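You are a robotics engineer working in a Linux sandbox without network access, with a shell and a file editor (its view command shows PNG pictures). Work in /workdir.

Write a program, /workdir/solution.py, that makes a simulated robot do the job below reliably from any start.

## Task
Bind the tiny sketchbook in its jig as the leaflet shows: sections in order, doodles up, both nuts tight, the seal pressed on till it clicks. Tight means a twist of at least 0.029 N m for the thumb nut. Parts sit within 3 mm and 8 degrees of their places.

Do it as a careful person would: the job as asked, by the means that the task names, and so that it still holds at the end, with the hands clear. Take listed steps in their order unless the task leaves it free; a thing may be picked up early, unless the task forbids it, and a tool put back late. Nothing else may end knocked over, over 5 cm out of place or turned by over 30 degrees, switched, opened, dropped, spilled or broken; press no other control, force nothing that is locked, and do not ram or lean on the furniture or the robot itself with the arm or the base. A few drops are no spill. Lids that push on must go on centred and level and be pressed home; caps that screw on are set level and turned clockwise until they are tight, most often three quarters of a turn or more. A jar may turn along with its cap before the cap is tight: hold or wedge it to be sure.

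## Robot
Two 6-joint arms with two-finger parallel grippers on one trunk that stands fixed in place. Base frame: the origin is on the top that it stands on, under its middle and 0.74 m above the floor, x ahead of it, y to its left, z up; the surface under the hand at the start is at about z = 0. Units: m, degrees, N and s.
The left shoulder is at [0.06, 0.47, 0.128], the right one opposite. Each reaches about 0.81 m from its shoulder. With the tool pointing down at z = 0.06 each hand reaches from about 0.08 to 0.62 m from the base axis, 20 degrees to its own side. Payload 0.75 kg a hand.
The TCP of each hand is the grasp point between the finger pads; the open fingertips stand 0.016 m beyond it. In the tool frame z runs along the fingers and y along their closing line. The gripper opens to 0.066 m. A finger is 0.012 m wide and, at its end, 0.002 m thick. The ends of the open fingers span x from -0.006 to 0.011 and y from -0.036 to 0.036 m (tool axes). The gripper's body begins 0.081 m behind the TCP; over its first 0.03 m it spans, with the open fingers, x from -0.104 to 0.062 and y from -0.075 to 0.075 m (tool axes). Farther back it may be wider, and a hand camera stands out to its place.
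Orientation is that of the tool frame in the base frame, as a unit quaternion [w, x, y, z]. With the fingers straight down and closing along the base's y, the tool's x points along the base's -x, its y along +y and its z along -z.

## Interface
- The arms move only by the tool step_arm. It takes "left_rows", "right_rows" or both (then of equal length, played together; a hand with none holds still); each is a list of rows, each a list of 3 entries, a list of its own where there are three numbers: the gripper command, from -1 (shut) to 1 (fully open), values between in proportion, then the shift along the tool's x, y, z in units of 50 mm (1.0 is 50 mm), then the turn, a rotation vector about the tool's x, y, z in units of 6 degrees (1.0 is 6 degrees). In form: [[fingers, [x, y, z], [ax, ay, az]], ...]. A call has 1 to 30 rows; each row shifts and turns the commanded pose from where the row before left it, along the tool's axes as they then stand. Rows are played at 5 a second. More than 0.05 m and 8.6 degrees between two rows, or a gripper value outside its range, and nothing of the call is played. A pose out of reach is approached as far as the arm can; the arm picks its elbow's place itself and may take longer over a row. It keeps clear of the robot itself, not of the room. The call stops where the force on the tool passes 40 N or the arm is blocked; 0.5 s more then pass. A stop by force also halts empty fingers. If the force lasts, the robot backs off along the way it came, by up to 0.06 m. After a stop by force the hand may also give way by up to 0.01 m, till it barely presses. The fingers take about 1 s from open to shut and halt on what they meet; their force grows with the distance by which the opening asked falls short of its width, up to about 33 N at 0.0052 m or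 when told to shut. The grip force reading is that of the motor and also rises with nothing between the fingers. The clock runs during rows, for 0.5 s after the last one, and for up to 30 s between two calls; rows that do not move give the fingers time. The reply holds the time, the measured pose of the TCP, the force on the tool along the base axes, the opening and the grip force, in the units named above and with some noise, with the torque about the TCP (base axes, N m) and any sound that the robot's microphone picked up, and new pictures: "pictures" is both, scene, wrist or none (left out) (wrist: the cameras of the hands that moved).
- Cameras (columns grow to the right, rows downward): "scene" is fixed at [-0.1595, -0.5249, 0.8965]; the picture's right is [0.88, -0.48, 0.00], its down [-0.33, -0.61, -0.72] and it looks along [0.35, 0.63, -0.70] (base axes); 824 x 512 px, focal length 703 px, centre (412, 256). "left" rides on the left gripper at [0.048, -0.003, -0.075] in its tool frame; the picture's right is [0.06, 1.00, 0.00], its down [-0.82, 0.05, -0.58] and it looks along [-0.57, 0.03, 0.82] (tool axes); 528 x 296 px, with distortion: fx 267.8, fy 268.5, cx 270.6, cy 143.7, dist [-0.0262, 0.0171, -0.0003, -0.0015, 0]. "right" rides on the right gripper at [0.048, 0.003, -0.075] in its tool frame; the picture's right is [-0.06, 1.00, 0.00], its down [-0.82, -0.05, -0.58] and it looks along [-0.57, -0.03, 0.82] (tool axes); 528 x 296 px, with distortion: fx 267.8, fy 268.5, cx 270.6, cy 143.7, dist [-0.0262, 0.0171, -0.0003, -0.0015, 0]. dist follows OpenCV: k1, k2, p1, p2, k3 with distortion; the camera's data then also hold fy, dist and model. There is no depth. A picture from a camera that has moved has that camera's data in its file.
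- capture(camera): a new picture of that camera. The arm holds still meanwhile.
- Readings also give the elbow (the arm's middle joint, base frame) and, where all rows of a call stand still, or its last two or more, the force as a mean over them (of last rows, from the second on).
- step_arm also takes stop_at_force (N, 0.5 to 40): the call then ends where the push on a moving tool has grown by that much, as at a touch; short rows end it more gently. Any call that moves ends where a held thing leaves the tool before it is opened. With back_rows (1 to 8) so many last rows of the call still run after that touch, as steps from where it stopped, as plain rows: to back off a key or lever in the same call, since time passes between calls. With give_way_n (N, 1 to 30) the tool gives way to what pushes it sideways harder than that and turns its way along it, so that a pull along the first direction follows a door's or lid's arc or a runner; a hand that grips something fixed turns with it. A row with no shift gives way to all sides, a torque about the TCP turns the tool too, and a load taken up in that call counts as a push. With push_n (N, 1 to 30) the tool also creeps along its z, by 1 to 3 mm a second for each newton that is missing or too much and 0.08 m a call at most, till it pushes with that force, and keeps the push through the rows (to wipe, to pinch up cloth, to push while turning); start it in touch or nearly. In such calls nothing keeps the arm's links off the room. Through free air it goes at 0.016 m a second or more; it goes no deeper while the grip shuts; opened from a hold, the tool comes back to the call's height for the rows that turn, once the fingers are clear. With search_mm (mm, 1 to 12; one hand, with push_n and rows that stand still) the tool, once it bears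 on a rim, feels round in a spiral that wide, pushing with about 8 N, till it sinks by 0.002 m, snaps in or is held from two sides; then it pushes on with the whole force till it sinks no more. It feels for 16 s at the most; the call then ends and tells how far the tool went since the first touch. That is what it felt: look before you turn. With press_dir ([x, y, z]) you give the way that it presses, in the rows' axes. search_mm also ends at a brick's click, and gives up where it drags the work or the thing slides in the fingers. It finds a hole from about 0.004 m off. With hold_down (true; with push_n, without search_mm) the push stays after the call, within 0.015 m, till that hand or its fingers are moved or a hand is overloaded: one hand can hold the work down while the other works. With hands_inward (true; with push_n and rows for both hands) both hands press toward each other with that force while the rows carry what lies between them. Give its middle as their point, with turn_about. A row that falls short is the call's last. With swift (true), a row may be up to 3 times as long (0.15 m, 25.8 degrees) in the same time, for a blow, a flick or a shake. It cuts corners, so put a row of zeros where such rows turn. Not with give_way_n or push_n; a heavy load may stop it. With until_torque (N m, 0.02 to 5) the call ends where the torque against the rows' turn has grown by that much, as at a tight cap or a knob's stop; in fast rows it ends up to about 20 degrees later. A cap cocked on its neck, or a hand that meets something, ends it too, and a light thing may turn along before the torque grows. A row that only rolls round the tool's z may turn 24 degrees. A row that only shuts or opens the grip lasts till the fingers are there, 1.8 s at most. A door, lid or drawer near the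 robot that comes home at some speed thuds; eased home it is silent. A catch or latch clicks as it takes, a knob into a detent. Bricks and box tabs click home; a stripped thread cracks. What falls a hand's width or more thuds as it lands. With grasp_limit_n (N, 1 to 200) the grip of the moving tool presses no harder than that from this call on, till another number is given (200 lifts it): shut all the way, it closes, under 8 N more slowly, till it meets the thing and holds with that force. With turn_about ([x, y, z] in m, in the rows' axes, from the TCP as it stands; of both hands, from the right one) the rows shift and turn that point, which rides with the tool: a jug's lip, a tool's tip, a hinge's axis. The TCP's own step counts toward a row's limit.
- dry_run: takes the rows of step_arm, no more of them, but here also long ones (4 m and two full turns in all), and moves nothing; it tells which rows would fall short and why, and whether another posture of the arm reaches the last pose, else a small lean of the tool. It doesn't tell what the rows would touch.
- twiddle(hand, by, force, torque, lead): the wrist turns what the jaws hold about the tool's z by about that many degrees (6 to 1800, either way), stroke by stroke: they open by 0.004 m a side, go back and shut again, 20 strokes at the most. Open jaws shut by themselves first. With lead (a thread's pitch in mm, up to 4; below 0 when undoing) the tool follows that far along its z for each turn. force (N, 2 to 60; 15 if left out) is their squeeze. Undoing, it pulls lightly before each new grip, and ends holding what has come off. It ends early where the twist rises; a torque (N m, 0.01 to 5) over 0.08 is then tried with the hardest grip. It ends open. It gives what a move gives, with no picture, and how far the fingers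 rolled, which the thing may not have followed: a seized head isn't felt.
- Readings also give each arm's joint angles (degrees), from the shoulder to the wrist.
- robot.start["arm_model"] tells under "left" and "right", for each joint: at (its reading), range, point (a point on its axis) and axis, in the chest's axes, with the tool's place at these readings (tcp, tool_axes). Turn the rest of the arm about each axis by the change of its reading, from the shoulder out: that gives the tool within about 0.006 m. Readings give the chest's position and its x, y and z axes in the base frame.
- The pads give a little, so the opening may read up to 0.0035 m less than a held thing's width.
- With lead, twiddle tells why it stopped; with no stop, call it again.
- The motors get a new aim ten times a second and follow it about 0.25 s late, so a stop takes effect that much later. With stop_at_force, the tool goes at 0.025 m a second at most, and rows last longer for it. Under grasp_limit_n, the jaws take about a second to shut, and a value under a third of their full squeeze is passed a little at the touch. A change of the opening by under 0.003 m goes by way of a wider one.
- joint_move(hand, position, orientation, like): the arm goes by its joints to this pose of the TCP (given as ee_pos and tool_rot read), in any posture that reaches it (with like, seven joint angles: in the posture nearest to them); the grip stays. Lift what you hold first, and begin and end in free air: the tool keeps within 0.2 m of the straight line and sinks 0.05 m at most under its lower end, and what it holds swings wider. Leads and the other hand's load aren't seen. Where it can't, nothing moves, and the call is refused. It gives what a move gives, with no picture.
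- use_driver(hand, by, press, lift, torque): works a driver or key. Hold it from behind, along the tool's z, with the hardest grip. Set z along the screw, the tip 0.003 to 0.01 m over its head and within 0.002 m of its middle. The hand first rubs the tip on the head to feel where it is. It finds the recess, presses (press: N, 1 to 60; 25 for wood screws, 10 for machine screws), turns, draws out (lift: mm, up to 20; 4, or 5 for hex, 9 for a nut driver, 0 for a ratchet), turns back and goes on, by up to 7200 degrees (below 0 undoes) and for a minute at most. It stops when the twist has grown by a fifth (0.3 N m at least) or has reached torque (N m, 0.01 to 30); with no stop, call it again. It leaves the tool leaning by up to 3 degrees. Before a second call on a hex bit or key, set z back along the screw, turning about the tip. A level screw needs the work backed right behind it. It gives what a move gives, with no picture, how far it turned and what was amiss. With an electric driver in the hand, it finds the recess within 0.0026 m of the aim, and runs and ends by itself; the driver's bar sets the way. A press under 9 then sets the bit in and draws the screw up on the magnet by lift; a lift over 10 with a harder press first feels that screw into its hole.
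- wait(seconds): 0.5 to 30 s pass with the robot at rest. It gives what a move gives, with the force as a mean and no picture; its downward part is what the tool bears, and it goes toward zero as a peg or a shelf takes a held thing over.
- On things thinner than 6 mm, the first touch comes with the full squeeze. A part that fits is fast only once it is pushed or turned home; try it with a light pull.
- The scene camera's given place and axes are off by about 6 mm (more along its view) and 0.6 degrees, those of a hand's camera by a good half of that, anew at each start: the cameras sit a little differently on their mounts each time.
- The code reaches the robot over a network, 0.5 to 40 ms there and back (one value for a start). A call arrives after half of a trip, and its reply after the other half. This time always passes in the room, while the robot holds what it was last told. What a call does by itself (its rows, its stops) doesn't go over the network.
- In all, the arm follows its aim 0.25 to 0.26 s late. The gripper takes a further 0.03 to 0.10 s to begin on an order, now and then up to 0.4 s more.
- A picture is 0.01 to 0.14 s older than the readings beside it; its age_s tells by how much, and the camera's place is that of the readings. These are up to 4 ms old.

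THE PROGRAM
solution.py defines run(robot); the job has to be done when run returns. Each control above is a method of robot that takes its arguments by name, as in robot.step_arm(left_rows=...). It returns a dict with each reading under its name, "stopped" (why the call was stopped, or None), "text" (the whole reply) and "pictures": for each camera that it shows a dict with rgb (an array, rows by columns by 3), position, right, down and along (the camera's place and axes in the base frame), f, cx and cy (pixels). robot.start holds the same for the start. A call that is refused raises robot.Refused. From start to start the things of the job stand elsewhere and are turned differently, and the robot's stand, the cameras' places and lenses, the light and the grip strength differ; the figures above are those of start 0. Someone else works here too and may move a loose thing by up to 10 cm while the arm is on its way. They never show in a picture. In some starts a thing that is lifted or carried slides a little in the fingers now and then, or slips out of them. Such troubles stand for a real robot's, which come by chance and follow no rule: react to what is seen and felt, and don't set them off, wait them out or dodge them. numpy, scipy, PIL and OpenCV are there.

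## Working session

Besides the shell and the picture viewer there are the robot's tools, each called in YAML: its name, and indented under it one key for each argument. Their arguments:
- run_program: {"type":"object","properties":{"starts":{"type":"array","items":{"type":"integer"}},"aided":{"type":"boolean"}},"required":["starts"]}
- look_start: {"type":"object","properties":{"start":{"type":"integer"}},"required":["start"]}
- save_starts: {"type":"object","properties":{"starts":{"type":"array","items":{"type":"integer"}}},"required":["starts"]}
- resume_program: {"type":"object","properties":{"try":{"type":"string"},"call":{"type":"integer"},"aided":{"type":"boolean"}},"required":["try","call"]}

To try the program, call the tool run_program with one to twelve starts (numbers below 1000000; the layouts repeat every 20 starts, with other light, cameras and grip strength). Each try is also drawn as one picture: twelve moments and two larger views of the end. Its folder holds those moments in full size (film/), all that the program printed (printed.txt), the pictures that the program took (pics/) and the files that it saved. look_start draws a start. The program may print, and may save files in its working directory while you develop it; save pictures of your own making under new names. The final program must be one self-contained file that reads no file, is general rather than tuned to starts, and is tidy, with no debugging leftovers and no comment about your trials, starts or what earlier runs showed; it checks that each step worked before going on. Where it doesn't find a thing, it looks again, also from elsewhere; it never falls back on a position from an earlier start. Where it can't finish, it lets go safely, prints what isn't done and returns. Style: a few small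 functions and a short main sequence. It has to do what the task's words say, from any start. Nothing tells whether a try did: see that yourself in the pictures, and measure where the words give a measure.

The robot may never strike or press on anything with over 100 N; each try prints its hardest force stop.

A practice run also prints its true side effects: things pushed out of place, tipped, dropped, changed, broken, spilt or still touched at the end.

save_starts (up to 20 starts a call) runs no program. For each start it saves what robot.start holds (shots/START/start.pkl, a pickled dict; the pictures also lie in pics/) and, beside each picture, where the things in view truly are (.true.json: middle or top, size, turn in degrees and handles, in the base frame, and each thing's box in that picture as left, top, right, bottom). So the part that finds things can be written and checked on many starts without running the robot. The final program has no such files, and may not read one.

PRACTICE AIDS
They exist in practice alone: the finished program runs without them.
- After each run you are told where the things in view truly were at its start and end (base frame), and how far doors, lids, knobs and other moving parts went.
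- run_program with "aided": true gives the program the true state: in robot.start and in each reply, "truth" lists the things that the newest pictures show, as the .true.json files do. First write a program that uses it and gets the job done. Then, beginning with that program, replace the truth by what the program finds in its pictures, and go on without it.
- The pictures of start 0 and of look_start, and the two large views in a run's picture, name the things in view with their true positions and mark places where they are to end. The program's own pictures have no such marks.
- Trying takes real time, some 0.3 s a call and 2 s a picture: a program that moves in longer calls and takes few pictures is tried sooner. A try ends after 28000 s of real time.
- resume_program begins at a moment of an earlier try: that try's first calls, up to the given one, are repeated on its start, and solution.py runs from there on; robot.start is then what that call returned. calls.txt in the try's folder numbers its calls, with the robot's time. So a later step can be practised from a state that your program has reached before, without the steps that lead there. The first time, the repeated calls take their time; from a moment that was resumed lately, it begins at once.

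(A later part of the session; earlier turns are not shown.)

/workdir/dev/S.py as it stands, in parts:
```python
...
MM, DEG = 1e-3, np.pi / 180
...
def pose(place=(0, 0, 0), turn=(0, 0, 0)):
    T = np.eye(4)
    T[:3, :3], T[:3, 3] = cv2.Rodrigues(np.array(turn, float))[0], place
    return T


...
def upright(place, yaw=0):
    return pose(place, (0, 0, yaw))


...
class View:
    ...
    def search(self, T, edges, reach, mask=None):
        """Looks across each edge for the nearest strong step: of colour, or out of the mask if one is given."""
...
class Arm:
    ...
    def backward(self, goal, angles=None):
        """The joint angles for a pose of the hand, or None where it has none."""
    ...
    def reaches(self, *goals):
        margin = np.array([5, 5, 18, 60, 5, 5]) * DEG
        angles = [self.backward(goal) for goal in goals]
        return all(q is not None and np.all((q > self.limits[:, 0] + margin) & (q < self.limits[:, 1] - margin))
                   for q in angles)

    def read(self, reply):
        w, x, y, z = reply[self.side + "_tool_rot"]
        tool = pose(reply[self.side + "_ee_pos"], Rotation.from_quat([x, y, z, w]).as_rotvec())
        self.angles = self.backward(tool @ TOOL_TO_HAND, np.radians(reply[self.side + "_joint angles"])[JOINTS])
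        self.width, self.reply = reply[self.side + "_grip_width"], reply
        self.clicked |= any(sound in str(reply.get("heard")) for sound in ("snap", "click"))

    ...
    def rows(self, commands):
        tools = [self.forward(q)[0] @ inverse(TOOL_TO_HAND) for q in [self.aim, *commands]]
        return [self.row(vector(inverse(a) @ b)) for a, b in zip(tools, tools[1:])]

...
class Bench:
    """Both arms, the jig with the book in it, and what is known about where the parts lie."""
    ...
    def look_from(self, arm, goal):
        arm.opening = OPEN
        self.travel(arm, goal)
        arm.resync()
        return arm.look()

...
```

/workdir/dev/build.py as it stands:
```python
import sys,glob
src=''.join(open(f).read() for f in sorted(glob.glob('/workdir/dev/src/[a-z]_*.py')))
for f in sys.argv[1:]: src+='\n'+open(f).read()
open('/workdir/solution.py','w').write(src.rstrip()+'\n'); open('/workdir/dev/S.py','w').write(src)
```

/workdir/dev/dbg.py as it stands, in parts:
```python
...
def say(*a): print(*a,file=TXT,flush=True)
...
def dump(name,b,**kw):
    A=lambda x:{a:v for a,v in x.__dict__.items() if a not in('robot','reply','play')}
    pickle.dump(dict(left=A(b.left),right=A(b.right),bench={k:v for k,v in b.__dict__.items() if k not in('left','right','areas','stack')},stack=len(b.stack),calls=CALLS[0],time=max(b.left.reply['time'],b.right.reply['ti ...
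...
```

run_program:
  starts: [60,61,62,63,64,65,66,67,68,69,72,77]

```text
start 60: the program ran to its end; ended at 1198 s after 738 calls; force stops 0; side effects: none; picture: runs/025_start60/film.png
truly, at the start (base frame, m): back cover middle [0.174, 0.239, 0.013], turned -176.0 degrees; page section middle [0.355, 0.429, 0.016], turned -86.0 degrees; page section middle [0.247, -0.146, 0.016], turned -95.0 degrees; page section middle [0.266, 0.501, 0.016], turned -86.0 degrees; page section middle [0.253, -0.068, 0.016], turned -95.0 degrees; page section middle [0.361, 0.351, 0.016], turned -86.0 degrees; page section middle [0.277, 0.345, 0.016], turned -86.0 degrees; page section middle [0.259, 0.01, 0.016], turned -95.0 degrees; front cover middle [0.343, 0.003, 0.018], turned -95.0 degrees; spine strip middle [0.331, -0.152, 0.017], turned -95.0 degrees; thumb nut middle [0.413, -0.02, 0.017], turned -95.0 degrees; thumb nut middle [0.409, -0.08, 0.017], turned -95.0 degrees; round seal middle [0.404, -0.14, 0.016], turned -95.0 degrees; binding parts board middle [0.327, -0.074, 0.008], turned -95.0 degrees; binding jig middle [0.31, 0.2, 0.02], turned -90.0 degrees; binding parts board middle [0.345, 0.429, 0.008], turned -86.0 degrees
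truly, at the end (base frame, m): back cover middle [0.31, 0.2, 0.049], turned -90.0 degrees; page section middle [0.31, 0.2, 0.039], turned -90.0 degrees; page section middle [0.309, 0.2, 0.04], turned -90.0 degrees; page section middle [0.31, 0.2, 0.042], turned -90.0 degrees; page section middle [0.31, 0.2, 0.044], turned -90.0 degrees; front cover middle [0.309, 0.2, 0.053], turned -90.0 degrees; spine strip middle [0.31, 0.216, 0.053], turned 90.0 degrees; thumb nut middle [0.294, 0.216, 0.059], turned 19.0 degrees; thumb nut middle [0.326, 0.216, 0.059], turned 75.0 degrees; round seal middle [0.309, 0.192, 0.056], turned 131.0 degrees; binding jig middle [0.31, 0.2, 0.02], turned -90.0 degrees; yellow t-shirt middle [0.311, -0.379, 0.037], its own corners (two of the hem, then the upper outer ends) [[0.23, -0.334, 0.002], [0.398, -0.309, 0.012], [0.376, -0.364, 0.001], [0.276, -0.379, 0.001]], the middle of its top edge [0.398, -0.439, 0.006], 19% lying open; binding parts board middle [0.327, -0.074, 0.008], turned -95.0 degrees; binding parts board middle [0.345, 0.429, 0.008], turned -86.0 degrees; binding leaflet middle [0.62, 0.205, 0.133], turned -92.0 degrees
back cover: the back cover does not lie in its place

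start 61: the program ran to its end; ended at 1133 s after 655 calls; force stops 0; side effects: none; picture: runs/025_start61/film.png
truly, at the start (base frame, m): back cover middle [0.412, 0.209, 0.013], turned -142.0 degrees; page section middle [0.372, 0.389, 0.016], turned -88.0 degrees; page section middle [0.281, -0.206, 0.016], turned -90.0 degrees; page section middle [0.286, 0.464, 0.016], turned -88.0 degrees; page section middle [0.28, -0.128, 0.016], turned -90.0 degrees; page section middle [0.374, 0.311, 0.016], turned -88.0 degrees; page section middle [0.29, 0.308, 0.016], turned -88.0 degrees; page section middle [0.28, -0.05, 0.016], turned -90.0 degrees; front cover middle [0.364, -0.049, 0.018], turned -90.0 degrees; spine strip middle [0.365, -0.205, 0.017], turned -90.0 degrees; thumb nut middle [0.436, -0.067, 0.017], turned -90.0 degrees; thumb nut middle [0.436, -0.127, 0.017], turned -90.0 degrees; round seal middle [0.437, -0.187, 0.016], turned -90.0 degrees; binding jig middle [0.31, 0.15, 0.02], turned -90.0 degrees; binding parts board middle [0.354, -0.127, 0.008], turned -90.0 degrees; binding parts board middle [0.362, 0.388, 0.008], turned -88.0 degrees
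truly, at the end (base frame, m): back cover middle [0.311, 0.149, 0.049], turned -90.0 degrees; page section middle [0.31, 0.15, 0.039], turned -90.0 degrees; page section middle [0.31, 0.15, 0.04], turned -90.0 degrees; page section middle [0.311, 0.15, 0.042], turned -90.0 degrees; page section middle [0.311, 0.15, 0.044], turned -90.0 degrees; page section middle [0.311, 0.15, 0.045], turned -90.0 degrees; front cover middle [0.31, 0.15, 0.053], turned -91.0 degrees; spine strip middle [0.311, 0.166, 0.053], turned -91.0 degrees; thumb nut middle [0.327, 0.166, 0.059], turned 84.0 degrees; thumb nut middle [0.295, 0.166, 0.059], turned 57.0 degrees; round seal middle [0.31, 0.142, 0.056], turned 133.0 degrees; binding jig middle [0.31, 0.15, 0.02], turned -90.0 degrees; binding parts board middle [0.354, -0.127, 0.008], turned -90.0 degrees; yellow t-shirt middle [0.311, -0.429, 0.037], its own corners (two of the hem, then the upper outer ends) [[0.23, -0.384, 0.002], [0.398, -0.36, 0.012], [0.376, -0.414, 0.001], [0.276, -0.43, 0.001]], the middle of its top edge [0.398, -0.489, 0.006], 19% lying open; binding parts board middle [0.362, 0.388, 0.008], turned -88.0 degrees; binding leaflet middle [0.627, 0.116, 0.133], turned -90.0 degrees
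white section: the left arm was stopped in row 11 (left hand): the held thing left the tool; the commanded pose is now the measured one

start 62: the program ran to its end; ended at 1284 s after 807 calls; force stops 0; side effects: none; picture: runs/025_start62/film.png
truly, at the start (base frame, m): back cover middle [0.203, 0.403, 0.017], turned -41.0 degrees; page section middle [0.348, 0.421, 0.016], turned -96.0 degrees; page section middle [0.286, -0.164, 0.016], turned -88.0 degrees; page section middle [0.273, 0.507, 0.016], turned -96.0 degrees; page section middle [0.283, -0.086, 0.016], turned -88.0 degrees; page section middle [0.34, 0.343, 0.016], turned -96.0 degrees; page section middle [0.256, 0.352, 0.016], turned -96.0 degrees; page section middle [0.28, -0.008, 0.016], turned -88.0 degrees; front cover middle [0.364, -0.005, 0.018], turned -88.0 degrees; spine strip middle [0.37, -0.161, 0.017], turned -88.0 degrees; thumb nut middle [0.436, -0.02, 0.017], turned -88.0 degrees; thumb nut middle [0.439, -0.08, 0.017], turned -88.0 degrees; round seal middle [0.441, -0.14, 0.016], turned -88.0 degrees; yellow t-shirt middle [0.311, -0.429, 0.037], its own corners (two of the hem, then the upper outer ends) [[0.23, -0.384, 0.002], [0.398, -0.36, 0.012], [0.376, -0.414, 0.001], [0.276, -0.43, 0.001]], the middle of its top edge [0.398, -0.489, 0.006], 19% lying open; binding parts board middle [0.338, 0.422, 0.008], turned -96.0 degrees; binding jig middle [0.31, 0.15, 0.02], turned -90.0 degrees
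truly, at the end (base frame, m): back cover middle [0.31, 0.149, 0.049], turned -90.0 degrees; page section middle [0.311, 0.149, 0.039], turned -89.0 degrees; page section middle [0.311, 0.149, 0.04], turned -89.0 degrees; page section middle [0.31, 0.15, 0.042], turned -90.0 degrees; page section middle [0.311, 0.149, 0.044], turned -90.0 degrees; page section middle [0.311, 0.149, 0.045], turned -90.0 degrees; front cover middle [0.31, 0.149, 0.053], turned -90.0 degrees; spine strip middle [0.31, 0.166, 0.053], turned -91.0 degrees; thumb nut middle [0.294, 0.166, 0.059], turned 92.0 degrees; thumb nut middle [0.326, 0.166, 0.059], turned 96.0 degrees; round seal middle [0.31, 0.141, 0.056], turned 136.0 degrees; binding jig middle [0.31, 0.15, 0.02], turned -90.0 degrees; yellow t-shirt middle [0.311, -0.429, 0.037], its own corners (two of the hem, then the upper outer ends) [[0.23, -0.384, 0.002], [0.398, -0.36, 0.012], [0.376, -0.414, 0.001], [0.276, -0.43, 0.001]], the middle of its top edge [0.398, -0.489, 0.006], 19% lying open; binding parts board middle [0.357, -0.084, 0.008], turned -88.0 degrees; binding parts board middle [0.338, 0.422, 0.008], turned -96.0 degrees; binding leaflet middle [0.623, 0.168, 0.133], turned -89.0 degrees

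start 63: the program ran to its end; ended at 1119 s after 652 calls; force stops 0; side effects: none; picture: runs/025_start63/film.png
truly, at the start (base frame, m): back cover middle [0.266, 0.486, 0.03], turned 136.0 degrees; page section middle [0.373, 0.417, 0.016], turned -80.0 degrees; page section middle [0.255, -0.168, 0.016], turned -94.0 degrees; page section middle [0.277, 0.48, 0.016], turned -80.0 degrees; page section middle [0.26, -0.09, 0.016], turned -94.0 degrees; page section middle [0.386, 0.34, 0.016], turned -80.0 degrees; page section middle [0.303, 0.326, 0.016], turned -80.0 degrees; page section middle [0.266, -0.013, 0.016], turned -94.0 degrees; front cover middle [0.349, -0.018, 0.018], turned -94.0 degrees; spine strip middle [0.339, -0.174, 0.017], turned -94.0 degrees; thumb nut middle [0.42, -0.041, 0.017], turned -94.0 degrees; thumb nut middle [0.416, -0.101, 0.017], turned -94.0 degrees; round seal middle [0.412, -0.161, 0.016], turned -94.0 degrees; yellow t-shirt middle [0.311, -0.429, 0.037], its own corners (two of the hem, then the upper outer ends) [[0.23, -0.384, 0.002], [0.398, -0.36, 0.012], [0.376, -0.414, 0.001], [0.276, -0.43, 0.001]], the middle of its top edge [0.398, -0.489, 0.006], 19% lying open; binding parts board middle [0.363, 0.415, 0.008], turned -80.0 degrees; binding jig middle [0.31, 0.15, 0.02], turned -90.0 degrees
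truly, at the end (base frame, m): back cover middle [0.31, 0.149, 0.049], turned -90.0 degrees; page section middle [0.31, 0.15, 0.039], turned -89.0 degrees; page section middle [0.309, 0.15, 0.04], turned -91.0 degrees; page section middle [0.309, 0.15, 0.042], turned -91.0 degrees; page section middle [0.31, 0.15, 0.044], turned -91.0 degrees; front cover middle [0.309, 0.15, 0.053], turned -90.0 degrees; spine strip middle [0.31, 0.166, 0.053], turned 91.0 degrees; thumb nut middle [0.326, 0.166, 0.059], turned 62.0 degrees; thumb nut middle [0.294, 0.166, 0.059], turned 76.0 degrees; round seal middle [0.309, 0.142, 0.056], turned 129.0 degrees; binding jig middle [0.31, 0.15, 0.02], turned -90.0 degrees; binding parts board middle [0.334, -0.095, 0.008], turned -94.0 degrees; yellow t-shirt middle [0.311, -0.429, 0.037], its own corners (two of the hem, then the upper outer ends) [[0.23, -0.384, 0.002], [0.398, -0.36, 0.012], [0.376, -0.414, 0.001], [0.276, -0.43, 0.001]], the middle of its top edge [0.398, -0.489, 0.006], 19% lying open; binding parts board middle [0.363, 0.415, 0.008], turned -80.0 degrees; binding leaflet middle [0.625, 0.123, 0.133], turned -91.0 degrees

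start 64: the program ran to its end; ended at 1184 s after 704 calls; force stops 0; side effects: none; picture: runs/025_start64/film.png
truly, at the start (base frame, m): back cover middle [0.225, 0.497, 0.027], turned -94.0 degrees; page section middle [0.338, 0.428, 0.016], turned -87.0 degrees; page section middle [0.277, -0.195, 0.016], turned -93.0 degrees; page section middle [0.249, 0.502, 0.021], turned -87.0 degrees; page section middle [0.281, -0.117, 0.016], turned -93.0 degrees; page section middle [0.342, 0.35, 0.016], turned -87.0 degrees; page section middle [0.258, 0.346, 0.016], turned -87.0 degrees; page section middle [0.285, -0.039, 0.016], turned -93.0 degrees; front cover middle [0.369, -0.043, 0.018], turned -93.0 degrees; spine strip middle [0.361, -0.199, 0.017], turned -93.0 degrees; thumb nut middle [0.44, -0.065, 0.017], turned -93.0 degrees; thumb nut middle [0.437, -0.125, 0.017], turned -93.0 degrees; binding parts board middle [0.355, -0.121, 0.008], turned -93.0 degrees; binding jig middle [0.31, 0.15, 0.02], turned -90.0 degrees; binding parts board middle [0.328, 0.428, 0.008], turned -87.0 degrees; binding leaflet middle [0.598, 0.105, 0.133], turned -89.0 degrees
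truly, at the end (base frame, m): back cover middle [0.311, 0.149, 0.049], turned -90.0 degrees; page section middle [0.311, 0.15, 0.039], turned -91.0 degrees; page section middle [0.311, 0.15, 0.04], turned -91.0 degrees; page section middle [0.311, 0.15, 0.042], turned -91.0 degrees; page section middle [0.31, 0.15, 0.044], turned -91.0 degrees; page section middle [0.31, 0.15, 0.045], turned -91.0 degrees; front cover middle [0.31, 0.15, 0.053], turned -91.0 degrees; spine strip middle [0.311, 0.167, 0.053], turned 90.0 degrees; thumb nut middle [0.295, 0.166, 0.059], turned 57.0 degrees; thumb nut middle [0.327, 0.166, 0.059], turned 60.0 degrees; round seal middle [0.31, 0.142, 0.056], turned 129.0 degrees; binding jig middle [0.31, 0.15, 0.02], turned -90.0 degrees; binding parts board middle [0.355, -0.121, 0.008], turned -93.0 degrees; yellow t-shirt middle [0.311, -0.429, 0.037], its own corners (two of the hem, then the upper outer ends) [[0.23, -0.384, 0.002], [0.398, -0.36, 0.012], [0.376, -0.414, 0.001], [0.276, -0.43, 0.001]], the middle of its top edge [0.398, -0.489, 0.006], 19% lying open; binding leaflet middle [0.598, 0.105, 0.133], turned -89.0 degrees; binding parts board middle [0.328, 0.428, 0.008], turned -87.0 degrees

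start 65: the program ran to its end; ended at 1051 s after 614 calls; force stops 0; side effects: none; picture: runs/025_start65/film.png
truly, at the start (base frame, m): back cover middle [0.474, 0.218, 0.013], turned -96.0 degrees; page section middle [0.332, 0.48, 0.016], turned -90.0 degrees; page section middle [0.294, -0.184, 0.016], turned -74.0 degrees; page section middle [0.248, 0.558, 0.016], turned -90.0 degrees; page section middle [0.273, -0.109, 0.016], turned -74.0 degrees; page section middle [0.331, 0.402, 0.016], turned -90.0 degrees; page section middle [0.247, 0.402, 0.016], turned -90.0 degrees; page section middle [0.251, -0.034, 0.016], turned -74.0 degrees; front cover middle [0.332, -0.011, 0.018], turned -74.0 degrees; spine strip middle [0.375, -0.161, 0.017], turned -74.0 degrees; thumb nut middle [0.406, -0.008, 0.017], turned -74.0 degrees; thumb nut middle [0.423, -0.066, 0.017], turned -74.0 degrees; round seal middle [0.439, -0.124, 0.016], turned -74.0 degrees; binding parts board middle [0.344, -0.088, 0.008], turned -74.0 degrees; binding jig middle [0.31, 0.2, 0.02], turned -90.0 degrees; binding parts board middle [0.322, 0.48, 0.008], turned -90.0 degrees
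truly, at the end (base frame, m): back cover middle [0.31, 0.2, 0.049], turned -90.0 degrees; page section middle [0.31, 0.2, 0.039], turned -90.0 degrees; page section middle [0.311, 0.2, 0.04], turned -90.0 degrees; page section middle [0.31, 0.2, 0.042], turned -90.0 degrees; page section middle [0.311, 0.2, 0.044], turned -90.0 degrees; page section middle [0.311, 0.2, 0.045], turned -90.0 degrees; front cover middle [0.31, 0.199, 0.053], turned -90.0 degrees; spine strip middle [0.311, 0.217, 0.053], turned -90.0 degrees; thumb nut middle [0.294, 0.216, 0.059], turned 101.0 degrees; thumb nut middle [0.326, 0.216, 0.059], turned 98.0 degrees; round seal middle [0.31, 0.191, 0.056], turned 152.0 degrees; binding jig middle [0.31, 0.2, 0.02], turned -90.0 degrees; yellow t-shirt middle [0.311, -0.379, 0.037], its own corners (two of the hem, then the upper outer ends) [[0.23, -0.334, 0.002], [0.398, -0.309, 0.012], [0.376, -0.364, 0.001], [0.276, -0.379, 0.001]], the middle of its top edge [0.398, -0.439, 0.006], 19% lying open; binding parts board middle [0.345, -0.088, 0.008], turned -74.0 degrees; binding parts board middle [0.322, 0.48, 0.008], turned -90.0 degrees; binding leaflet middle [0.62, 0.18, 0.133], turned -88.0 degrees

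start 66: the program ran to its end; ended at 679 s after 394 calls; force stops 0; side effects: none; picture: runs/025_start66/film.png
truly, at the start (base frame, m): back cover middle [0.177, 0.131, 0.013], turned -3.0 degrees; page section middle [0.334, 0.409, 0.016], turned -91.0 degrees; page section middle [0.311, -0.195, 0.016], turned -85.0 degrees; page section middle [0.251, 0.489, 0.016], turned -91.0 degrees; page section middle [0.304, -0.117, 0.016], turned -85.0 degrees; page section middle [0.332, 0.331, 0.016], turned -91.0 degrees; page section middle [0.248, 0.333, 0.016], turned -91.0 degrees; page section middle [0.297, -0.04, 0.016], turned -85.0 degrees; front cover middle [0.381, -0.032, 0.018], turned -85.0 degrees; spine strip middle [0.395, -0.187, 0.017], turned -85.0 degrees; thumb nut middle [0.454, -0.043, 0.017], turned -85.0 degrees; thumb nut middle [0.459, -0.103, 0.017], turned -85.0 degrees; round seal middle [0.465, -0.163, 0.016], turned -85.0 degrees; binding parts board middle [0.378, -0.111, 0.008], turned -85.0 degrees; binding jig middle [0.31, 0.15, 0.02], turned -90.0 degrees; binding parts board middle [0.324, 0.409, 0.008], turned -91.0 degrees
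truly, at the end (base frame, m): back cover middle [0.31, 0.15, 0.049], turned -90.0 degrees; page section middle [0.31, 0.15, 0.039], turned -91.0 degrees; page section middle [0.309, 0.15, 0.04], turned -91.0 degrees; page section middle [0.309, 0.15, 0.042], turned -91.0 degrees; page section middle [0.309, 0.15, 0.044], turned -91.0 degrees; page section middle [0.31, 0.15, 0.045], turned -91.0 degrees; page section middle [0.31, 0.15, 0.047], turned -91.0 degrees; page section middle [0.31, 0.15, 0.049], turned -89.0 degrees; front cover middle [0.074, 0.057, 0.003], turned -51.0 degrees; spine strip middle [0.395, -0.187, 0.017], turned -85.0 degrees; thumb nut middle [0.454, -0.043, 0.017], turned -85.0 degrees; thumb nut middle [0.459, -0.103, 0.017], turned -85.0 degrees; round seal middle [0.465, -0.163, 0.016], turned -85.0 degrees; binding parts board middle [0.378, -0.111, 0.008], turned -85.0 degrees; yellow t-shirt middle [0.311, -0.429, 0.037], its own corners (two of the hem, then the upper outer ends) [[0.23, -0.384, 0.002], [0.398, -0.359, 0.012], [0.376, -0.414, 0.001], [0.276, -0.429, 0.001]], the middle of its top edge [0.398, -0.489, 0.006], 19% lying open; binding jig middle [0.31, 0.15, 0.02], turned -90.0 degrees
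back cover: the back cover has shifted in the fingers
yellow section: the left arm was stopped in row 20 (left hand): the held thing left the tool; the commanded pose is now the measured one
front cover: the left arm was left hand out of reach, approached as far as the arm can
front cover: the left arm was left hand out of reach, approached as far as the arm can
front cover: the left arm was left hand out of reach, approached as far as the arm can
front cover: the left arm was left hand out of reach, approached as far as the arm can
front cover: the left arm was left hand out of reach, approached as far as the arm can
front cover: the left arm was left hand out of reach, approached as far as the arm can
front cover: the left arm was left hand out of reach, approached as far as the arm can
front cover: the left arm was left hand out of reach, approached as far as the arm can
Stopped, since the front cover could not be put in. Not bound in: front cover, spine strip, thumb nut, thumb nut, seal.
While clearing away: the left arm was left hand out of reach, approached as far as the arm can

start 67: the program ran to its end; ended at 1096 s after 660 calls; force stops 0; side effects: none; picture: runs/025_start67/film.png
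truly, at the start (base frame, m): back cover middle [0.428, 0.284, 0.018], turned -151.0 degrees; page section middle [0.364, 0.434, 0.016], turned -86.0 degrees; page section middle [0.265, -0.141, 0.016], turned -86.0 degrees; page section middle [0.275, 0.506, 0.016], turned -86.0 degrees; page section middle [0.258, -0.063, 0.016], turned -86.0 degrees; page section middle [0.369, 0.356, 0.016], turned -86.0 degrees; page section middle [0.285, 0.351, 0.016], turned -86.0 degrees; page section middle [0.252, 0.014, 0.016], turned -86.0 degrees; front cover middle [0.336, 0.021, 0.018], turned -86.0 degrees; spine strip middle [0.348, -0.135, 0.017], turned -86.0 degrees; thumb nut middle [0.409, 0.009, 0.017], turned -86.0 degrees; yellow t-shirt middle [0.311, -0.379, 0.037], its own corners (two of the hem, then the upper outer ends) [[0.23, -0.334, 0.002], [0.398, -0.31, 0.012], [0.376, -0.364, 0.001], [0.276, -0.38, 0.001]], the middle of its top edge [0.398, -0.439, 0.006], 19% lying open; binding parts board middle [0.354, 0.434, 0.008], turned -86.0 degrees; binding jig middle [0.31, 0.2, 0.02], turned -90.0 degrees; binding leaflet middle [0.612, 0.218, 0.133], turned -90.0 degrees
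truly, at the end (base frame, m): back cover middle [0.311, 0.199, 0.049], turned -90.0 degrees; page section middle [0.31, 0.2, 0.039], turned -91.0 degrees; page section middle [0.311, 0.2, 0.04], turned -90.0 degrees; page section middle [0.311, 0.2, 0.042], turned -90.0 degrees; page section middle [0.31, 0.2, 0.045], turned -91.0 degrees; front cover middle [0.31, 0.2, 0.053], turned -91.0 degrees; spine strip middle [0.31, 0.216, 0.053], turned -91.0 degrees; thumb nut middle [0.327, 0.216, 0.059], turned -126.0 degrees; thumb nut middle [0.295, 0.216, 0.059], turned 113.0 degrees; round seal middle [0.31, 0.192, 0.056], turned 146.0 degrees; binding jig middle [0.31, 0.2, 0.02], turned -90.0 degrees; yellow t-shirt middle [0.311, -0.379, 0.037], its own corners (two of the hem, then the upper outer ends) [[0.23, -0.334, 0.002], [0.398, -0.31, 0.012], [0.376, -0.364, 0.001], [0.276, -0.38, 0.001]], the middle of its top edge [0.398, -0.439, 0.006], 19% lying open; binding parts board middle [0.332, -0.058, 0.008], turned -86.0 degrees; binding parts board middle [0.354, 0.434, 0.008], turned -86.0 degrees; binding leaflet middle [0.612, 0.218, 0.133], turned -90.0 degrees

start 68: the program ran to its end; ended at 1417 s after 850 calls; force stops 0; side effects: none; picture: runs/025_start68/film.png
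truly, at the start (base frame, m): back cover middle [0.237, 0.484, 0.028], turned 61.0 degrees; page section middle [0.34, 0.425, 0.016], turned -90.0 degrees; page section middle [0.263, -0.176, 0.016], turned -96.0 degrees; page section middle [0.255, 0.499, 0.024], turned -91.0 degrees; page section middle [0.272, -0.099, 0.016], turned -96.0 degrees; page section middle [0.34, 0.347, 0.016], turned -90.0 degrees; page section middle [0.256, 0.347, 0.016], turned -90.0 degrees; page section middle [0.281, -0.021, 0.016], turned -96.0 degrees; front cover middle [0.364, -0.031, 0.018], turned -96.0 degrees; spine strip middle [0.347, -0.186, 0.017], turned -96.0 degrees; thumb nut middle [0.434, -0.056, 0.017], turned -96.0 degrees; thumb nut middle [0.427, -0.116, 0.017], turned -96.0 degrees; round seal middle [0.42, -0.176, 0.016], turned -96.0 degrees; binding parts board middle [0.345, -0.107, 0.008], turned -96.0 degrees; binding jig middle [0.31, 0.15, 0.02], turned -90.0 degrees; binding parts board middle [0.33, 0.425, 0.008], turned -90.0 degrees
truly, at the end (base frame, m): back cover middle [0.311, 0.15, 0.049], turned -90.0 degrees; page section middle [0.31, 0.151, 0.039], turned -90.0 degrees; page section middle [0.31, 0.151, 0.04], turned -90.0 degrees; page section middle [0.311, 0.151, 0.042], turned -90.0 degrees; page section middle [0.31, 0.151, 0.044], turned -90.0 degrees; page section middle [0.311, 0.15, 0.047], turned -89.0 degrees; front cover middle [0.311, 0.15, 0.053], turned -91.0 degrees; spine strip middle [0.311, 0.167, 0.053], turned 90.0 degrees; thumb nut middle [0.295, 0.166, 0.059], turned 56.0 degrees; thumb nut middle [0.327, 0.166, 0.059], turned 57.0 degrees; round seal middle [0.311, 0.142, 0.056], turned 127.0 degrees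; binding jig middle [0.31, 0.15, 0.02], turned -90.0 degrees; binding parts board middle [0.345, -0.107, 0.008], turned -96.0 degrees; yellow t-shirt middle [0.311, -0.429, 0.037], its own corners (two of the hem, then the upper outer ends) [[0.23, -0.384, 0.002], [0.398, -0.359, 0.012], [0.376, -0.414, 0.001], [0.276, -0.429, 0.001]], the middle of its top edge [0.398, -0.489, 0.006], 19% lying open; binding parts board middle [0.33, 0.425, 0.008], turned -90.0 degrees; binding leaflet middle [0.622, 0.131, 0.133], turned -92.0 degrees
back cover: the back cover does not lie in its place

start 69: the program ran to its end; ended at 1112 s after 676 calls; force stops 0; side effects: none; picture: runs/025_start69/film.png
truly, at the start (base frame, m): back cover middle [0.377, 0.292, 0.013], turned -116.0 degrees; page section middle [0.311, 0.487, 0.016], turned -91.0 degrees; page section middle [0.256, -0.148, 0.016], turned -85.0 degrees; page section middle [0.229, 0.566, 0.016], turned -91.0 degrees; page section middle [0.25, -0.07, 0.016], turned -85.0 degrees; page section middle [0.31, 0.409, 0.016], turned -91.0 degrees; page section middle [0.226, 0.41, 0.016], turned -91.0 degrees; page section middle [0.244, 0.007, 0.016], turned -85.0 degrees; front cover middle [0.327, 0.014, 0.018], turned -85.0 degrees; spine strip middle [0.34, -0.141, 0.017], turned -85.0 degrees; thumb nut middle [0.401, 0.002, 0.017], turned -85.0 degrees; thumb nut middle [0.405, -0.058, 0.017], turned -85.0 degrees; binding parts board middle [0.324, -0.064, 0.008], turned -85.0 degrees; binding jig middle [0.26, 0.2, 0.02], turned -90.0 degrees; binding parts board middle [0.301, 0.487, 0.008], turned -91.0 degrees; binding leaflet middle [0.57, 0.215, 0.133], turned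 -90.0 degrees
truly, at the end (base frame, m): back cover middle [0.26, 0.2, 0.049], turned -91.0 degrees; page section middle [0.26, 0.2, 0.039], turned -91.0 degrees; page section middle [0.26, 0.2, 0.04], turned -91.0 degrees; page section middle [0.26, 0.2, 0.042], turned -91.0 degrees; page section middle [0.26, 0.2, 0.044], turned -91.0 degrees; page section middle [0.26, 0.2, 0.045], turned -91.0 degrees; front cover middle [0.26, 0.2, 0.053], turned -92.0 degrees; spine strip middle [0.26, 0.217, 0.053], turned -92.0 degrees; thumb nut middle [0.276, 0.216, 0.059], turned 95.0 degrees; thumb nut middle [0.244, 0.217, 0.059], turned 72.0 degrees; round seal middle [0.259, 0.192, 0.056], turned 137.0 degrees; binding jig middle [0.26, 0.2, 0.02], turned -90.0 degrees; yellow t-shirt middle [0.261, -0.379, 0.037], its own corners (two of the hem, then the upper outer ends) [[0.18, -0.334, 0.002], [0.348, -0.31, 0.012], [0.326, -0.364, 0.001], [0.226, -0.38, 0.001]], the middle of its top edge [0.348, -0.439, 0.006], 19% lying open; binding parts board middle [0.324, -0.064, 0.008], turned -85.0 degrees; binding leaflet middle [0.57, 0.215, 0.133], turned -90.0 degrees; binding parts board middle [0.301, 0.487, 0.008], turned -91.0 degrees
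blue section: the left arm was stopped in row 2 (left hand): the held thing left the tool; the commanded pose is now the measured one

start 72: the program ran to its end; ended at 1150 s after 674 calls; force stops 0; side effects: none; picture: runs/025_start72/film.png
truly, at the start (base frame, m): back cover middle [0.24, 0.279, 0.019], turned -171.0 degrees; page section middle [0.365, 0.352, 0.016], turned -85.0 degrees; page section middle [0.247, -0.242, 0.016], turned -90.0 degrees; page section middle [0.274, 0.422, 0.016], turned -85.0 degrees; page section middle [0.246, -0.164, 0.016], turned -90.0 degrees; page section middle [0.372, 0.274, 0.016], turned -85.0 degrees; page section middle [0.286, 0.266, 0.016], turned -83.0 degrees; page section middle [0.246, -0.086, 0.016], turned -90.0 degrees; front cover middle [0.33, -0.085, 0.018], turned -90.0 degrees; spine strip middle [0.331, -0.241, 0.017], turned -90.0 degrees; thumb nut middle [0.402, -0.103, 0.017], turned -90.0 degrees; thumb nut middle [0.402, -0.163, 0.017], turned -90.0 degrees; binding parts board middle [0.32, -0.163, 0.008], turned -90.0 degrees; binding jig middle [0.31, 0.1, 0.02], turned -90.0 degrees; binding parts board middle [0.355, 0.351, 0.008], turned -85.0 degrees; binding leaflet middle [0.609, 0.053, 0.133], turned -88.0 degrees
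truly, at the end (base frame, m): back cover middle [0.311, 0.099, 0.049], turned -90.0 degrees; page section middle [0.311, 0.099, 0.039], turned -90.0 degrees; page section middle [0.31, 0.1, 0.042], turned -91.0 degrees; page section middle [0.31, 0.1, 0.044], turned -91.0 degrees; page section middle [0.31, 0.1, 0.045], turned -91.0 degrees; front cover middle [0.31, 0.099, 0.053], turned -91.0 degrees; spine strip middle [0.311, 0.116, 0.053], turned -90.0 degrees; thumb nut middle [0.327, 0.116, 0.059], turned 68.0 degrees; thumb nut middle [0.295, 0.116, 0.059], turned 65.0 degrees; round seal middle [0.31, 0.091, 0.056], turned 133.0 degrees; binding jig middle [0.31, 0.1, 0.02], turned -90.0 degrees; binding parts board middle [0.32, -0.163, 0.008], turned -90.0 degrees; yellow t-shirt middle [0.311, -0.479, 0.037], its own corners (two of the hem, then the upper outer ends) [[0.23, -0.434, 0.002], [0.398, -0.41, 0.012], [0.376, -0.464, 0.001], [0.276, -0.48, 0.001]], the middle of its top edge [0.398, -0.539, 0.006], 19% lying open; binding parts board middle [0.355, 0.351, 0.008], turned -85.0 degrees; binding leaflet middle [0.609, 0.053, 0.133], turned -88.0 degrees

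start 77: the program ran to its end; ended at 1236 s after 751 calls; force stops 0; side effects: none; picture: runs/025_start77/film.png
truly, at the start (base frame, m): back cover middle [0.234, 0.262, 0.026], turned -92.0 degrees; page section middle [0.351, 0.363, 0.016], turned -90.0 degrees; page section middle [0.3, -0.256, 0.016], turned -81.0 degrees; page section middle [0.267, 0.441, 0.016], turned -90.0 degrees; page section middle [0.288, -0.179, 0.016], turned -81.0 degrees; page section middle [0.352, 0.285, 0.016], turned -90.0 degrees; page section middle [0.267, 0.285, 0.021], turned -90.0 degrees; page section middle [0.275, -0.101, 0.016], turned -81.0 degrees; front cover middle [0.358, -0.088, 0.018], turned -81.0 degrees; spine strip middle [0.383, -0.243, 0.017], turned -81.0 degrees; thumb nut middle [0.432, -0.095, 0.017], turned -81.0 degrees; thumb nut middle [0.442, -0.154, 0.017], turned -81.0 degrees; round seal middle [0.451, -0.214, 0.016], turned -81.0 degrees; binding jig middle [0.31, 0.1, 0.02], turned -90.0 degrees; binding parts board middle [0.361, -0.167, 0.008], turned -81.0 degrees; binding parts board middle [0.341, 0.363, 0.008], turned -90.0 degrees
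truly, at the end (base frame, m): back cover middle [0.31, 0.1, 0.049], turned -90.0 degrees; page section middle [0.311, 0.1, 0.039], turned -91.0 degrees; page section middle [0.31, 0.1, 0.04], turned -91.0 degrees; page section middle [0.311, 0.101, 0.044], turned -90.0 degrees; page section middle [0.311, 0.101, 0.045], turned -90.0 degrees; front cover middle [0.31, 0.1, 0.053], turned -90.0 degrees; spine strip middle [0.311, 0.116, 0.053], turned -91.0 degrees; thumb nut middle [0.326, 0.116, 0.059], turned 107.0 degrees; thumb nut middle [0.294, 0.116, 0.059], turned 84.0 degrees; round seal middle [0.31, 0.092, 0.056], turned 145.0 degrees; binding jig middle [0.31, 0.1, 0.02], turned -90.0 degrees; binding parts board middle [0.361, -0.167, 0.008], turned -81.0 degrees; yellow t-shirt middle [0.311, -0.479, 0.037], its own corners (two of the hem, then the upper outer ends) [[0.23, -0.434, 0.002], [0.398, -0.409, 0.012], [0.376, -0.464, 0.001], [0.276, -0.479, 0.001]], the middle of its top edge [0.398, -0.539, 0.006], 19% lying open; binding parts board middle [0.341, 0.363, 0.008], turned -90.0 degrees; binding leaflet middle [0.62, 0.1, 0.133], turned -90.0 degrees
back cover: the back cover does not lie in its place
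```

```bash
cd /workdir; cp -r dev/src dev/src_bak5; for s in runs/025_*; do echo -n "${s:9} "; grep -A1 "inspect/lay_cover" $s/log.txt | grep fit | head -1| cut -c18-80 | tr '\n' ' '; grep -m1 "^jig" $s/log.txt | cut -c1-42 | tr '\n' ' '; grep -m1 "DIP back" $s/log.txt | cut -c18-; done; echo; grep -m1 -B16 -A12 "out of reach" runs/025_start66/log.txt | cut -c1-330
```

```text
start60 [310.3 202.5  37.4] [5.8 0.1 0.8] score 0.67 jig [310.8 200.5   0. ] [0.  0.  1.2] [-1. [-0.3  0.1 -1.2] [ 0.   0.3 -0.1] held [  0.2 -14.  -11.9] [0.8 0.1 1.2]
start61 [312.5 149.3  34.8] [0.3 0.3 0.1] score 0.83 jig [312.6 148.6   0. ] [ 0.   0.  -0.1] [ [-0.4 -0.6 -4.4] [0.2 0.2 0.2] held [  0.1 -15.4 -12.9] [ 0.4 -0.   0.5]
start62 [312.4 149.5  34.8] [ 0.1 -0.1 -0.5] score 0.73 jig [311.8 149.    0. ] [ 0.   0.  -0.5] [ [-0.4 -1.  -3. ] [-0.  0. -0.] held [  0.2 -15.1 -13.1] [-0.1  0.3  0.4]
start63 [315.3 151.3  34.9] [-0.1  0.2 -0.3] score 0.72 jig [315.6 150.9   0. ] [ 0.   0.  -0.6] [ [-0.2  0.3 -2.5] [ 0.3  0.4 -0.1] held [  0.1 -14.3 -10.3] [3.2 0.3 0. ]
start64 [311.1 150.3  34.8] [ 0.   0.1 -0.7] score 0.84 jig [311.5 149.5   0. ] [ 0.   0.  -0.8] [ [-0.4 -0.  -3.1] [0.7 0.4 0.1] held [ -0.1 -11.5 -10.7] [ 3.6 -0.3  0.2]
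start65 [317.  198.4  34.9] [ 0.   0.2 -0.4] score 0.76 jig [316.8 197.2   0. ] [ 0.   0.  -0.5] [ [-0.3  0.3 -3.1] [0.4 0.3 0.1] held [  0.1 -15.1 -14.1] [ 0.1 -0.1  0. ]
start66 [307.  151.6  34.8] [-0.   0.1  0.3] score 0.78 jig [306.7 151.2   0. ] [ 0.   0.  -0.3] [ [-0.2 -0.6 -3.4] [ 0.4  0.6 -0.5] held [  0.1 -13.6 -12.8] [ 1.9 -0.4  0.4]
start67 [311.6 202.2  35.1] [0.4 0.  0.5] score 0.76 jig [311.8 201.6   0. ] [0.  0.  0.5] [-0. [-0.   0.3 -3.9] [0.5 0.4 0.2] held [ -0.1 -12.9 -10.2] [ 1.7 -0.3 -0.1]
start68 [305.8 154.7  37.3] [ 5.7 -0.   0. ] score 0.65 jig [305.9 152.1   0. ] [ 0.   0.  -0.2] [ [-0.4 -1.3 -2.1] [ 0.1  0.3 -0. ] held [  0.3 -15.2 -12.2] [ 0.3 -0.2  0.1]
start69 [263.7 198.6  34.8] [-0.  -0.  -1.3] score 0.79 jig [263.2 198.4   0. ] [ 0.  0. -1.] [ 0. [ 0.1  0.  -3.8] [ 0.4  0.2 -0.3] held [  0.4 -14.5 -11.5] [ 1.7 -0.5  0.6]
start72 [312.   98.8  34.8] [-0.1  0.1 -0.5] score 0.82 jig [312.2  99.3   0. ] [ 0.   0.  -0.6] [ [ 0.1  0.6 -1.6] [ 0.   0.3 -0.1] held [  0.4 -15.7 -12.5] [-0.1 -0.5  0.7]
start77 [308.  103.6  36.6] [ 5.2  0.  -0. ] score 0.76 jig [307.6 100.4   0. ] [0.  0.  0.6] [-1. [ 1.2  1.4 -1.3] [-0.   0.1  0.7] held [ -0.5 -14.6 -11.9] [ 0.9 -0.1 -1.2]

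#53 look right sight/locate/fetch front cover t=538
  spot front cover [376.5 -31.7  12.8] [0. 0. 5.] score 0.75
  c321 move r to [376.6 -33.7  10.8] [0. 0. 5.] err [ 1.   0.7 -0.1] [ 0.1 -0.4 -0.2] F [3.2 4.5 0.6] w 66.0
  c322 fingers 0 -> 49.0 grip 8.5 z 10.6
  c323 move r to [376.6 -33.7  30.8] [0. 0. 5.] err [ 1.   0.1 -6. ] [-0.4  0.1 -0.1] F [ 8.2 11.6 -1. ] w 49.0
  held [0.  1.2 2.2] [0. 0. 0.]
  c324 move l to [280.  339.2 110. ] [ 0.  0. -0.] err [ 0.5 -0.4  1.4] [-0.3 -0.2 -0.2] F [-0.1 -0.1 -0.7] w 66.0
  c325 move r to [140.8  49.2  22.8] [ 0.  0. 45.] err [ 0.2 -0.8  0.2] [ 0.1 -0.   0. ] F [ -1.8 -15.7  -1.3] w 49.0
  c326 move r to [140.8  49.2  -0.5] [ 0.  0. 45.] err [ 1.2 -0.1  3.1] [ 0.1 -0.2 -0.3] F [-1.  -5.   2.1] w 49.0
  c328 fingers 61 -> 61.0 grip 0.1 z 2.6
  c329 move r to [142.3  50.1  27.6] [ 0.1 -0.2 44.7] err [-0.5 -0.4 -5.1] [-0.3  0.3  0. ] F [ 1.5 13.1 -1.5] w 61.0
  c330 move r to [ 280.  -238.5  110. ] [ 0.   0.  44.8] err [-0.3  0.7 -0.7] [0.1 0.1 0.1] F [ 0.3 -0.1 -1.9] w 61.0
  c331 move l to [140.3  51.5  33. ] [ 0.   0.  44.7] err [ 0.3 -1.2  0.6] [-0.2  0.1  0.1] F [ 1.3 -4.7  1.3] w 66.0
#54 look left sight/locate/fetch front cover t=566
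  c334 move l to [120.   50.8 200. ] [11.8 11.8 89.4] err [-0.2 -0.5 -1.1] [ 0.2 -0.1 -0.1] F [-0.6  1.5 -2.7] w 66.0
#55 look left scan/look_around/places/locate front cover t=571
  STOP left None [68.1 56.4 50.1] [ 0.1  0.1 38.8] [('left hand out of reach, approached as far as the arm can', "row 12 (row 12: the arm would meet the robot's body; short by 0.008 m and 1.0 degrees)")]
TROUBLE the left arm was left hand out of reach, approached as far as the arm can
  c339 fingers 66 -> 66.0 grip 0.1 z 49.6
  c341 move l to [67.3 56.4 74.6] [-0.   0.  38.5] err [-1.6 -0.1  1.5] [-0.4  0.3 -0.1] F [ 0.4 -5.9  1.6] w 66.0
  STOP left None [68.1 57.8 46.2] [ 0.   0.  38.4] [('left hand out of reach, approached as far as the arm can', "row 3 (row 3: the arm would meet the robot's body; short by 0.006 m and 0.0 degrees)")]
TROUBLE the left arm was left hand out of reach, approached as far as the arm can
  c344 fingers 66 -> 66.0 grip 0.0 z 46.2
  c346 move l to [68.2 57.3 71.2] [-0.2  0.  38.4] err [-0.   0.   0.9] [-0.1  0.2  0.1] F [-0.6  5.9 -3.3] w 66.0
  c347 move l to [308.6 177.1  78.6] [ 1.1 -0.  -0.3] err [-0.2  1.2 -0.6] [ 0.2  0.2 -0.2] F [-3.6  4.6 -2.3] w 66.0
#56 look left follow_jig/install front cover t=590
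jig now [306.7 151.2   0. ] [ 0.   0.  -0.3]
  STOP left None [68.9 56.8 48. ] [-0.2  0.2 38.9] [('left hand out of reach, approached as far as the arm can', "row 19 (row 19: the arm would meet the robot's body; short by 0.003 m and 0.0 degrees)")]
TROUBLE the left arm was left hand out of reach, approached as far as the arm can
```

View /workdir/runs/025_start61/film.png

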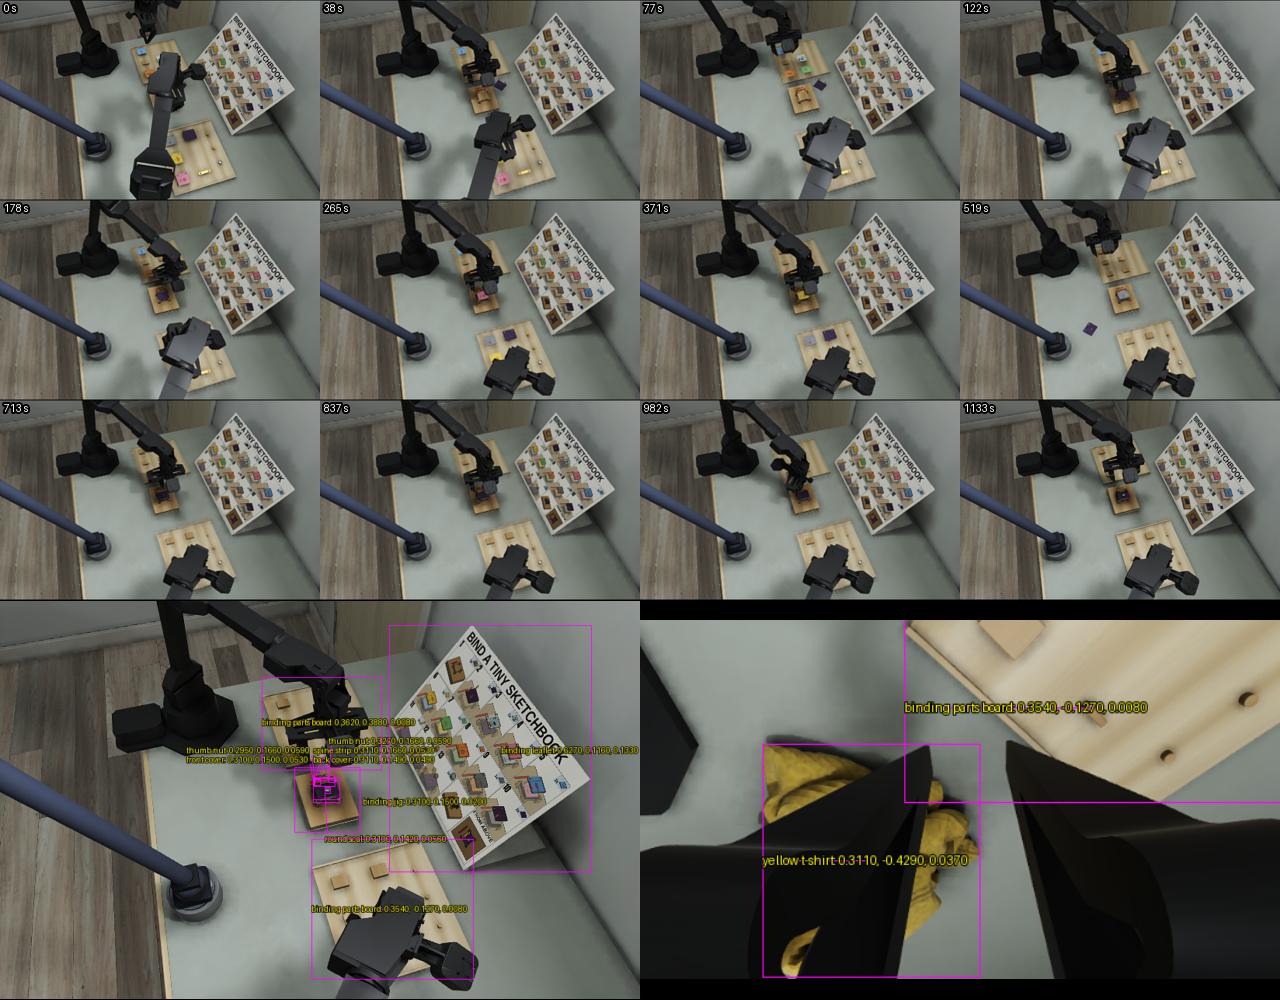

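```bash
cd /workdir; cat > tmp/mv.py <<'E'
import re,glob,numpy as np
for d in sorted(glob.glob('/workdir/runs/02[1345]_*')):
    L=open(d+'/log.txt').read().split('\n'); out=[]
    for i,l in enumerate(L):
        if re.match(r'#\d+ look \w+ sight',l) and not (i+1<len(L) and L[i+1].startswith('  spot')):
            prev=[x for x in L[max(0,i-4):i] if ' move ' in x]
            p=re.search(r'to \[(.*?)\]',prev[-1]).group(1).split()[:2] if prev else None
            nxt=next((x for x in L[i+1:i+80] if x.startswith('  spot')),'')
            out.append((l.split(' ',4)[4],p,nxt[7:60]))
    for o in out[:3]: print(d[-11:],o)
E
python tmp/mv.py | cut -c1-170
```

```text
/021_start0 ('seal t=156', ['130.9', '54.6'], 'seal [256.4 293.5   9.9] [ 0. -0.  0.] score 0.36')
/021_start0 ('seal t=174', ['225.', '-4.4'], 'seal [256.4 293.5   9.9] [ 0. -0.  0.] score 0.36')
/021_start5 ('seal t=164', ['130.3', '54.7'], 'seal [320.3 461.4  17.3] [-0.  0. -0.] score 0.49')
/021_start6 ('seal t=199', ['159.4', '46.'], 'seal [309.8 429.7  12.5] [-0. -0.  0.] score 0.30')
/021_start6 ('seal t=224', ['202.', '692.2'], 'seal [138.6  43.9  11.1] [-0.  0. -0.] score 0.47')
/021_start6 ('seal t=231', ['248.9', '-23.1'], 'seal [138.6  43.9  11.1] [-0.  0. -0.] score 0.47')
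023_start10 ('white section t=435', ['348.2', '396.4'], 'white section [310.6 -16.5  15.9] [-0.  -0.  -7.1] sc')
023_start10 ('grey section t=861', ['230.7', '-37.'], '')
023_start10 ('grey section t=910', ['153.6', '129.7'], '')
023_start16 ('grey section t=650', ['221.8', '76.6'], '')
/023_start2 ('thumb nut t=943', ['159.2', '47.3'], 'thumb nut [229.   75.5   5.1] [-0.  0. -0.] score 0.6')
/023_start3 ('white section t=173', ['374.1', '417.7'], 'white section [271.4 -10.1  14.7] [-0.  -0.  -4.3] sc')
/023_start4 ('thumb nut t=939', ['157.8', '57.1'], 'thumb nut [329.3 166.   56.1] [-0.  0. -0.] score 0.4')
/023_start4 ('thumb nut t=959', ['384.6', '180.6'], 'thumb nut [ 93.7 136.4   2.1] [ 0. -0. -0.] score 0.7')
/023_start5 ('thumb nut t=722', ['306.', '159.6'], 'thumb nut [429.  -72.5  10.8] [-0.  0.  0.] score 0.7')
024_start46 ('thumb nut t=1237', ['286.5', '-228.2'], 'thumb nut [327.4 153.7  51.8] [-0.  0.  0.] score 0.9')
024_start46 ('thumb nut t=1249', ['249.9', '-231.6'], '')
024_start47 ('thumb nut t=1014', ['369.8', '327.1'], 'thumb nut [334.8 216.   25. ] [ 0. -0. -0.] score 0.4')
024_start47 ('thumb nut t=1084', ['297.1', '311.9'], 'thumb nut [347.7  58.1  11.7] [-0.  0.  0.] score 0.2')
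024_start47 ('thumb nut t=1087', ['276.1', '310.7'], 'thumb nut [347.7  58.1  11.7] [-0.  0.  0.] score 0.2')
024_start54 ('thumb nut t=942', ['129.5', '47.7'], 'thumb nut [139.5  45.6   3.7] [-0.  0.  0.] score 0.8')
025_start62 ('thumb nut t=923', ['158.7', '59.3'], 'thumb nut [204.8  51.7   4.2] [-0. -0.  0.] score 0.7')
025_start63 ('pink section t=173', ['344.9', '-20.9'], 'pink section [ 258.2 -166.5   15.3] [ 0.   0.  -4.3] ')
025_start63 ('spine strip t=584', ['140.3', '50.4'], 'spine strip [214.4  91.7  -0.3] [-0.1  0.1 38.4] scor')
025_start66 ('front cover t=566', ['140.3', '51.5'], '')
025_start72 ('front cover t=507', ['139.4', '51.1'], 'front cover [103.1  87.7  -1.8] [ 0.1 -0.  40.7] scor')
```

```bash
cd /workdir/dev; cat > x8.py <<'E'
def go(robot):
    b=Bench(robot); out=[]
    for arm in (b.left,b.right):
        b.look_from(arm,upright((0.16,0.05,0.1),np.pi/2 if arm is b.right else 0))
        def probe(goal,show=False):
            if not arm.reaches(goal): return 'R'
            end=arm.backward(goal)
            r=robot.dry_run(**{arm.side+'_rows':arm.rows(np.linspace(arm.aim,end,5)[1:])})
            if show: say(r)
            t=r['text']; out.append((arm.side,goal,t))
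            return 'x' if 'row 4' in t else ('-' if 'fall short' in t else '.')
        probe(upright((0.03,0.03,0.01),0),True); probe(upright((0.14,0.05,0.01),0),True); probe(upright((0.06,0.05,0.01),1),True)
        for bearing in (0,45,90) if arm is b.left else (0,45):
            for lean in (0,25,-25):
                for yaw in range(0,360,45):
                    s=''.join(probe(upright((r*np.cos(bearing*DEG),r*np.sin(bearing*DEG),0.002),yaw*DEG)@pose(turn=(lean*DEG,0,0))) for r in (0.05,0.065,0.08,0.095,0.11,0.125))
                    say(arm.side,bearing,lean,yaw,s)
        pickle.dump(out,open('probe.pkl','wb'))
        b.look_from(arm,upright((0.25,0.4*(1 if arm is b.left else -1),0.2),np.pi/2))
E
python build.py dbg.py x8.py
```

```text
(no output)
```

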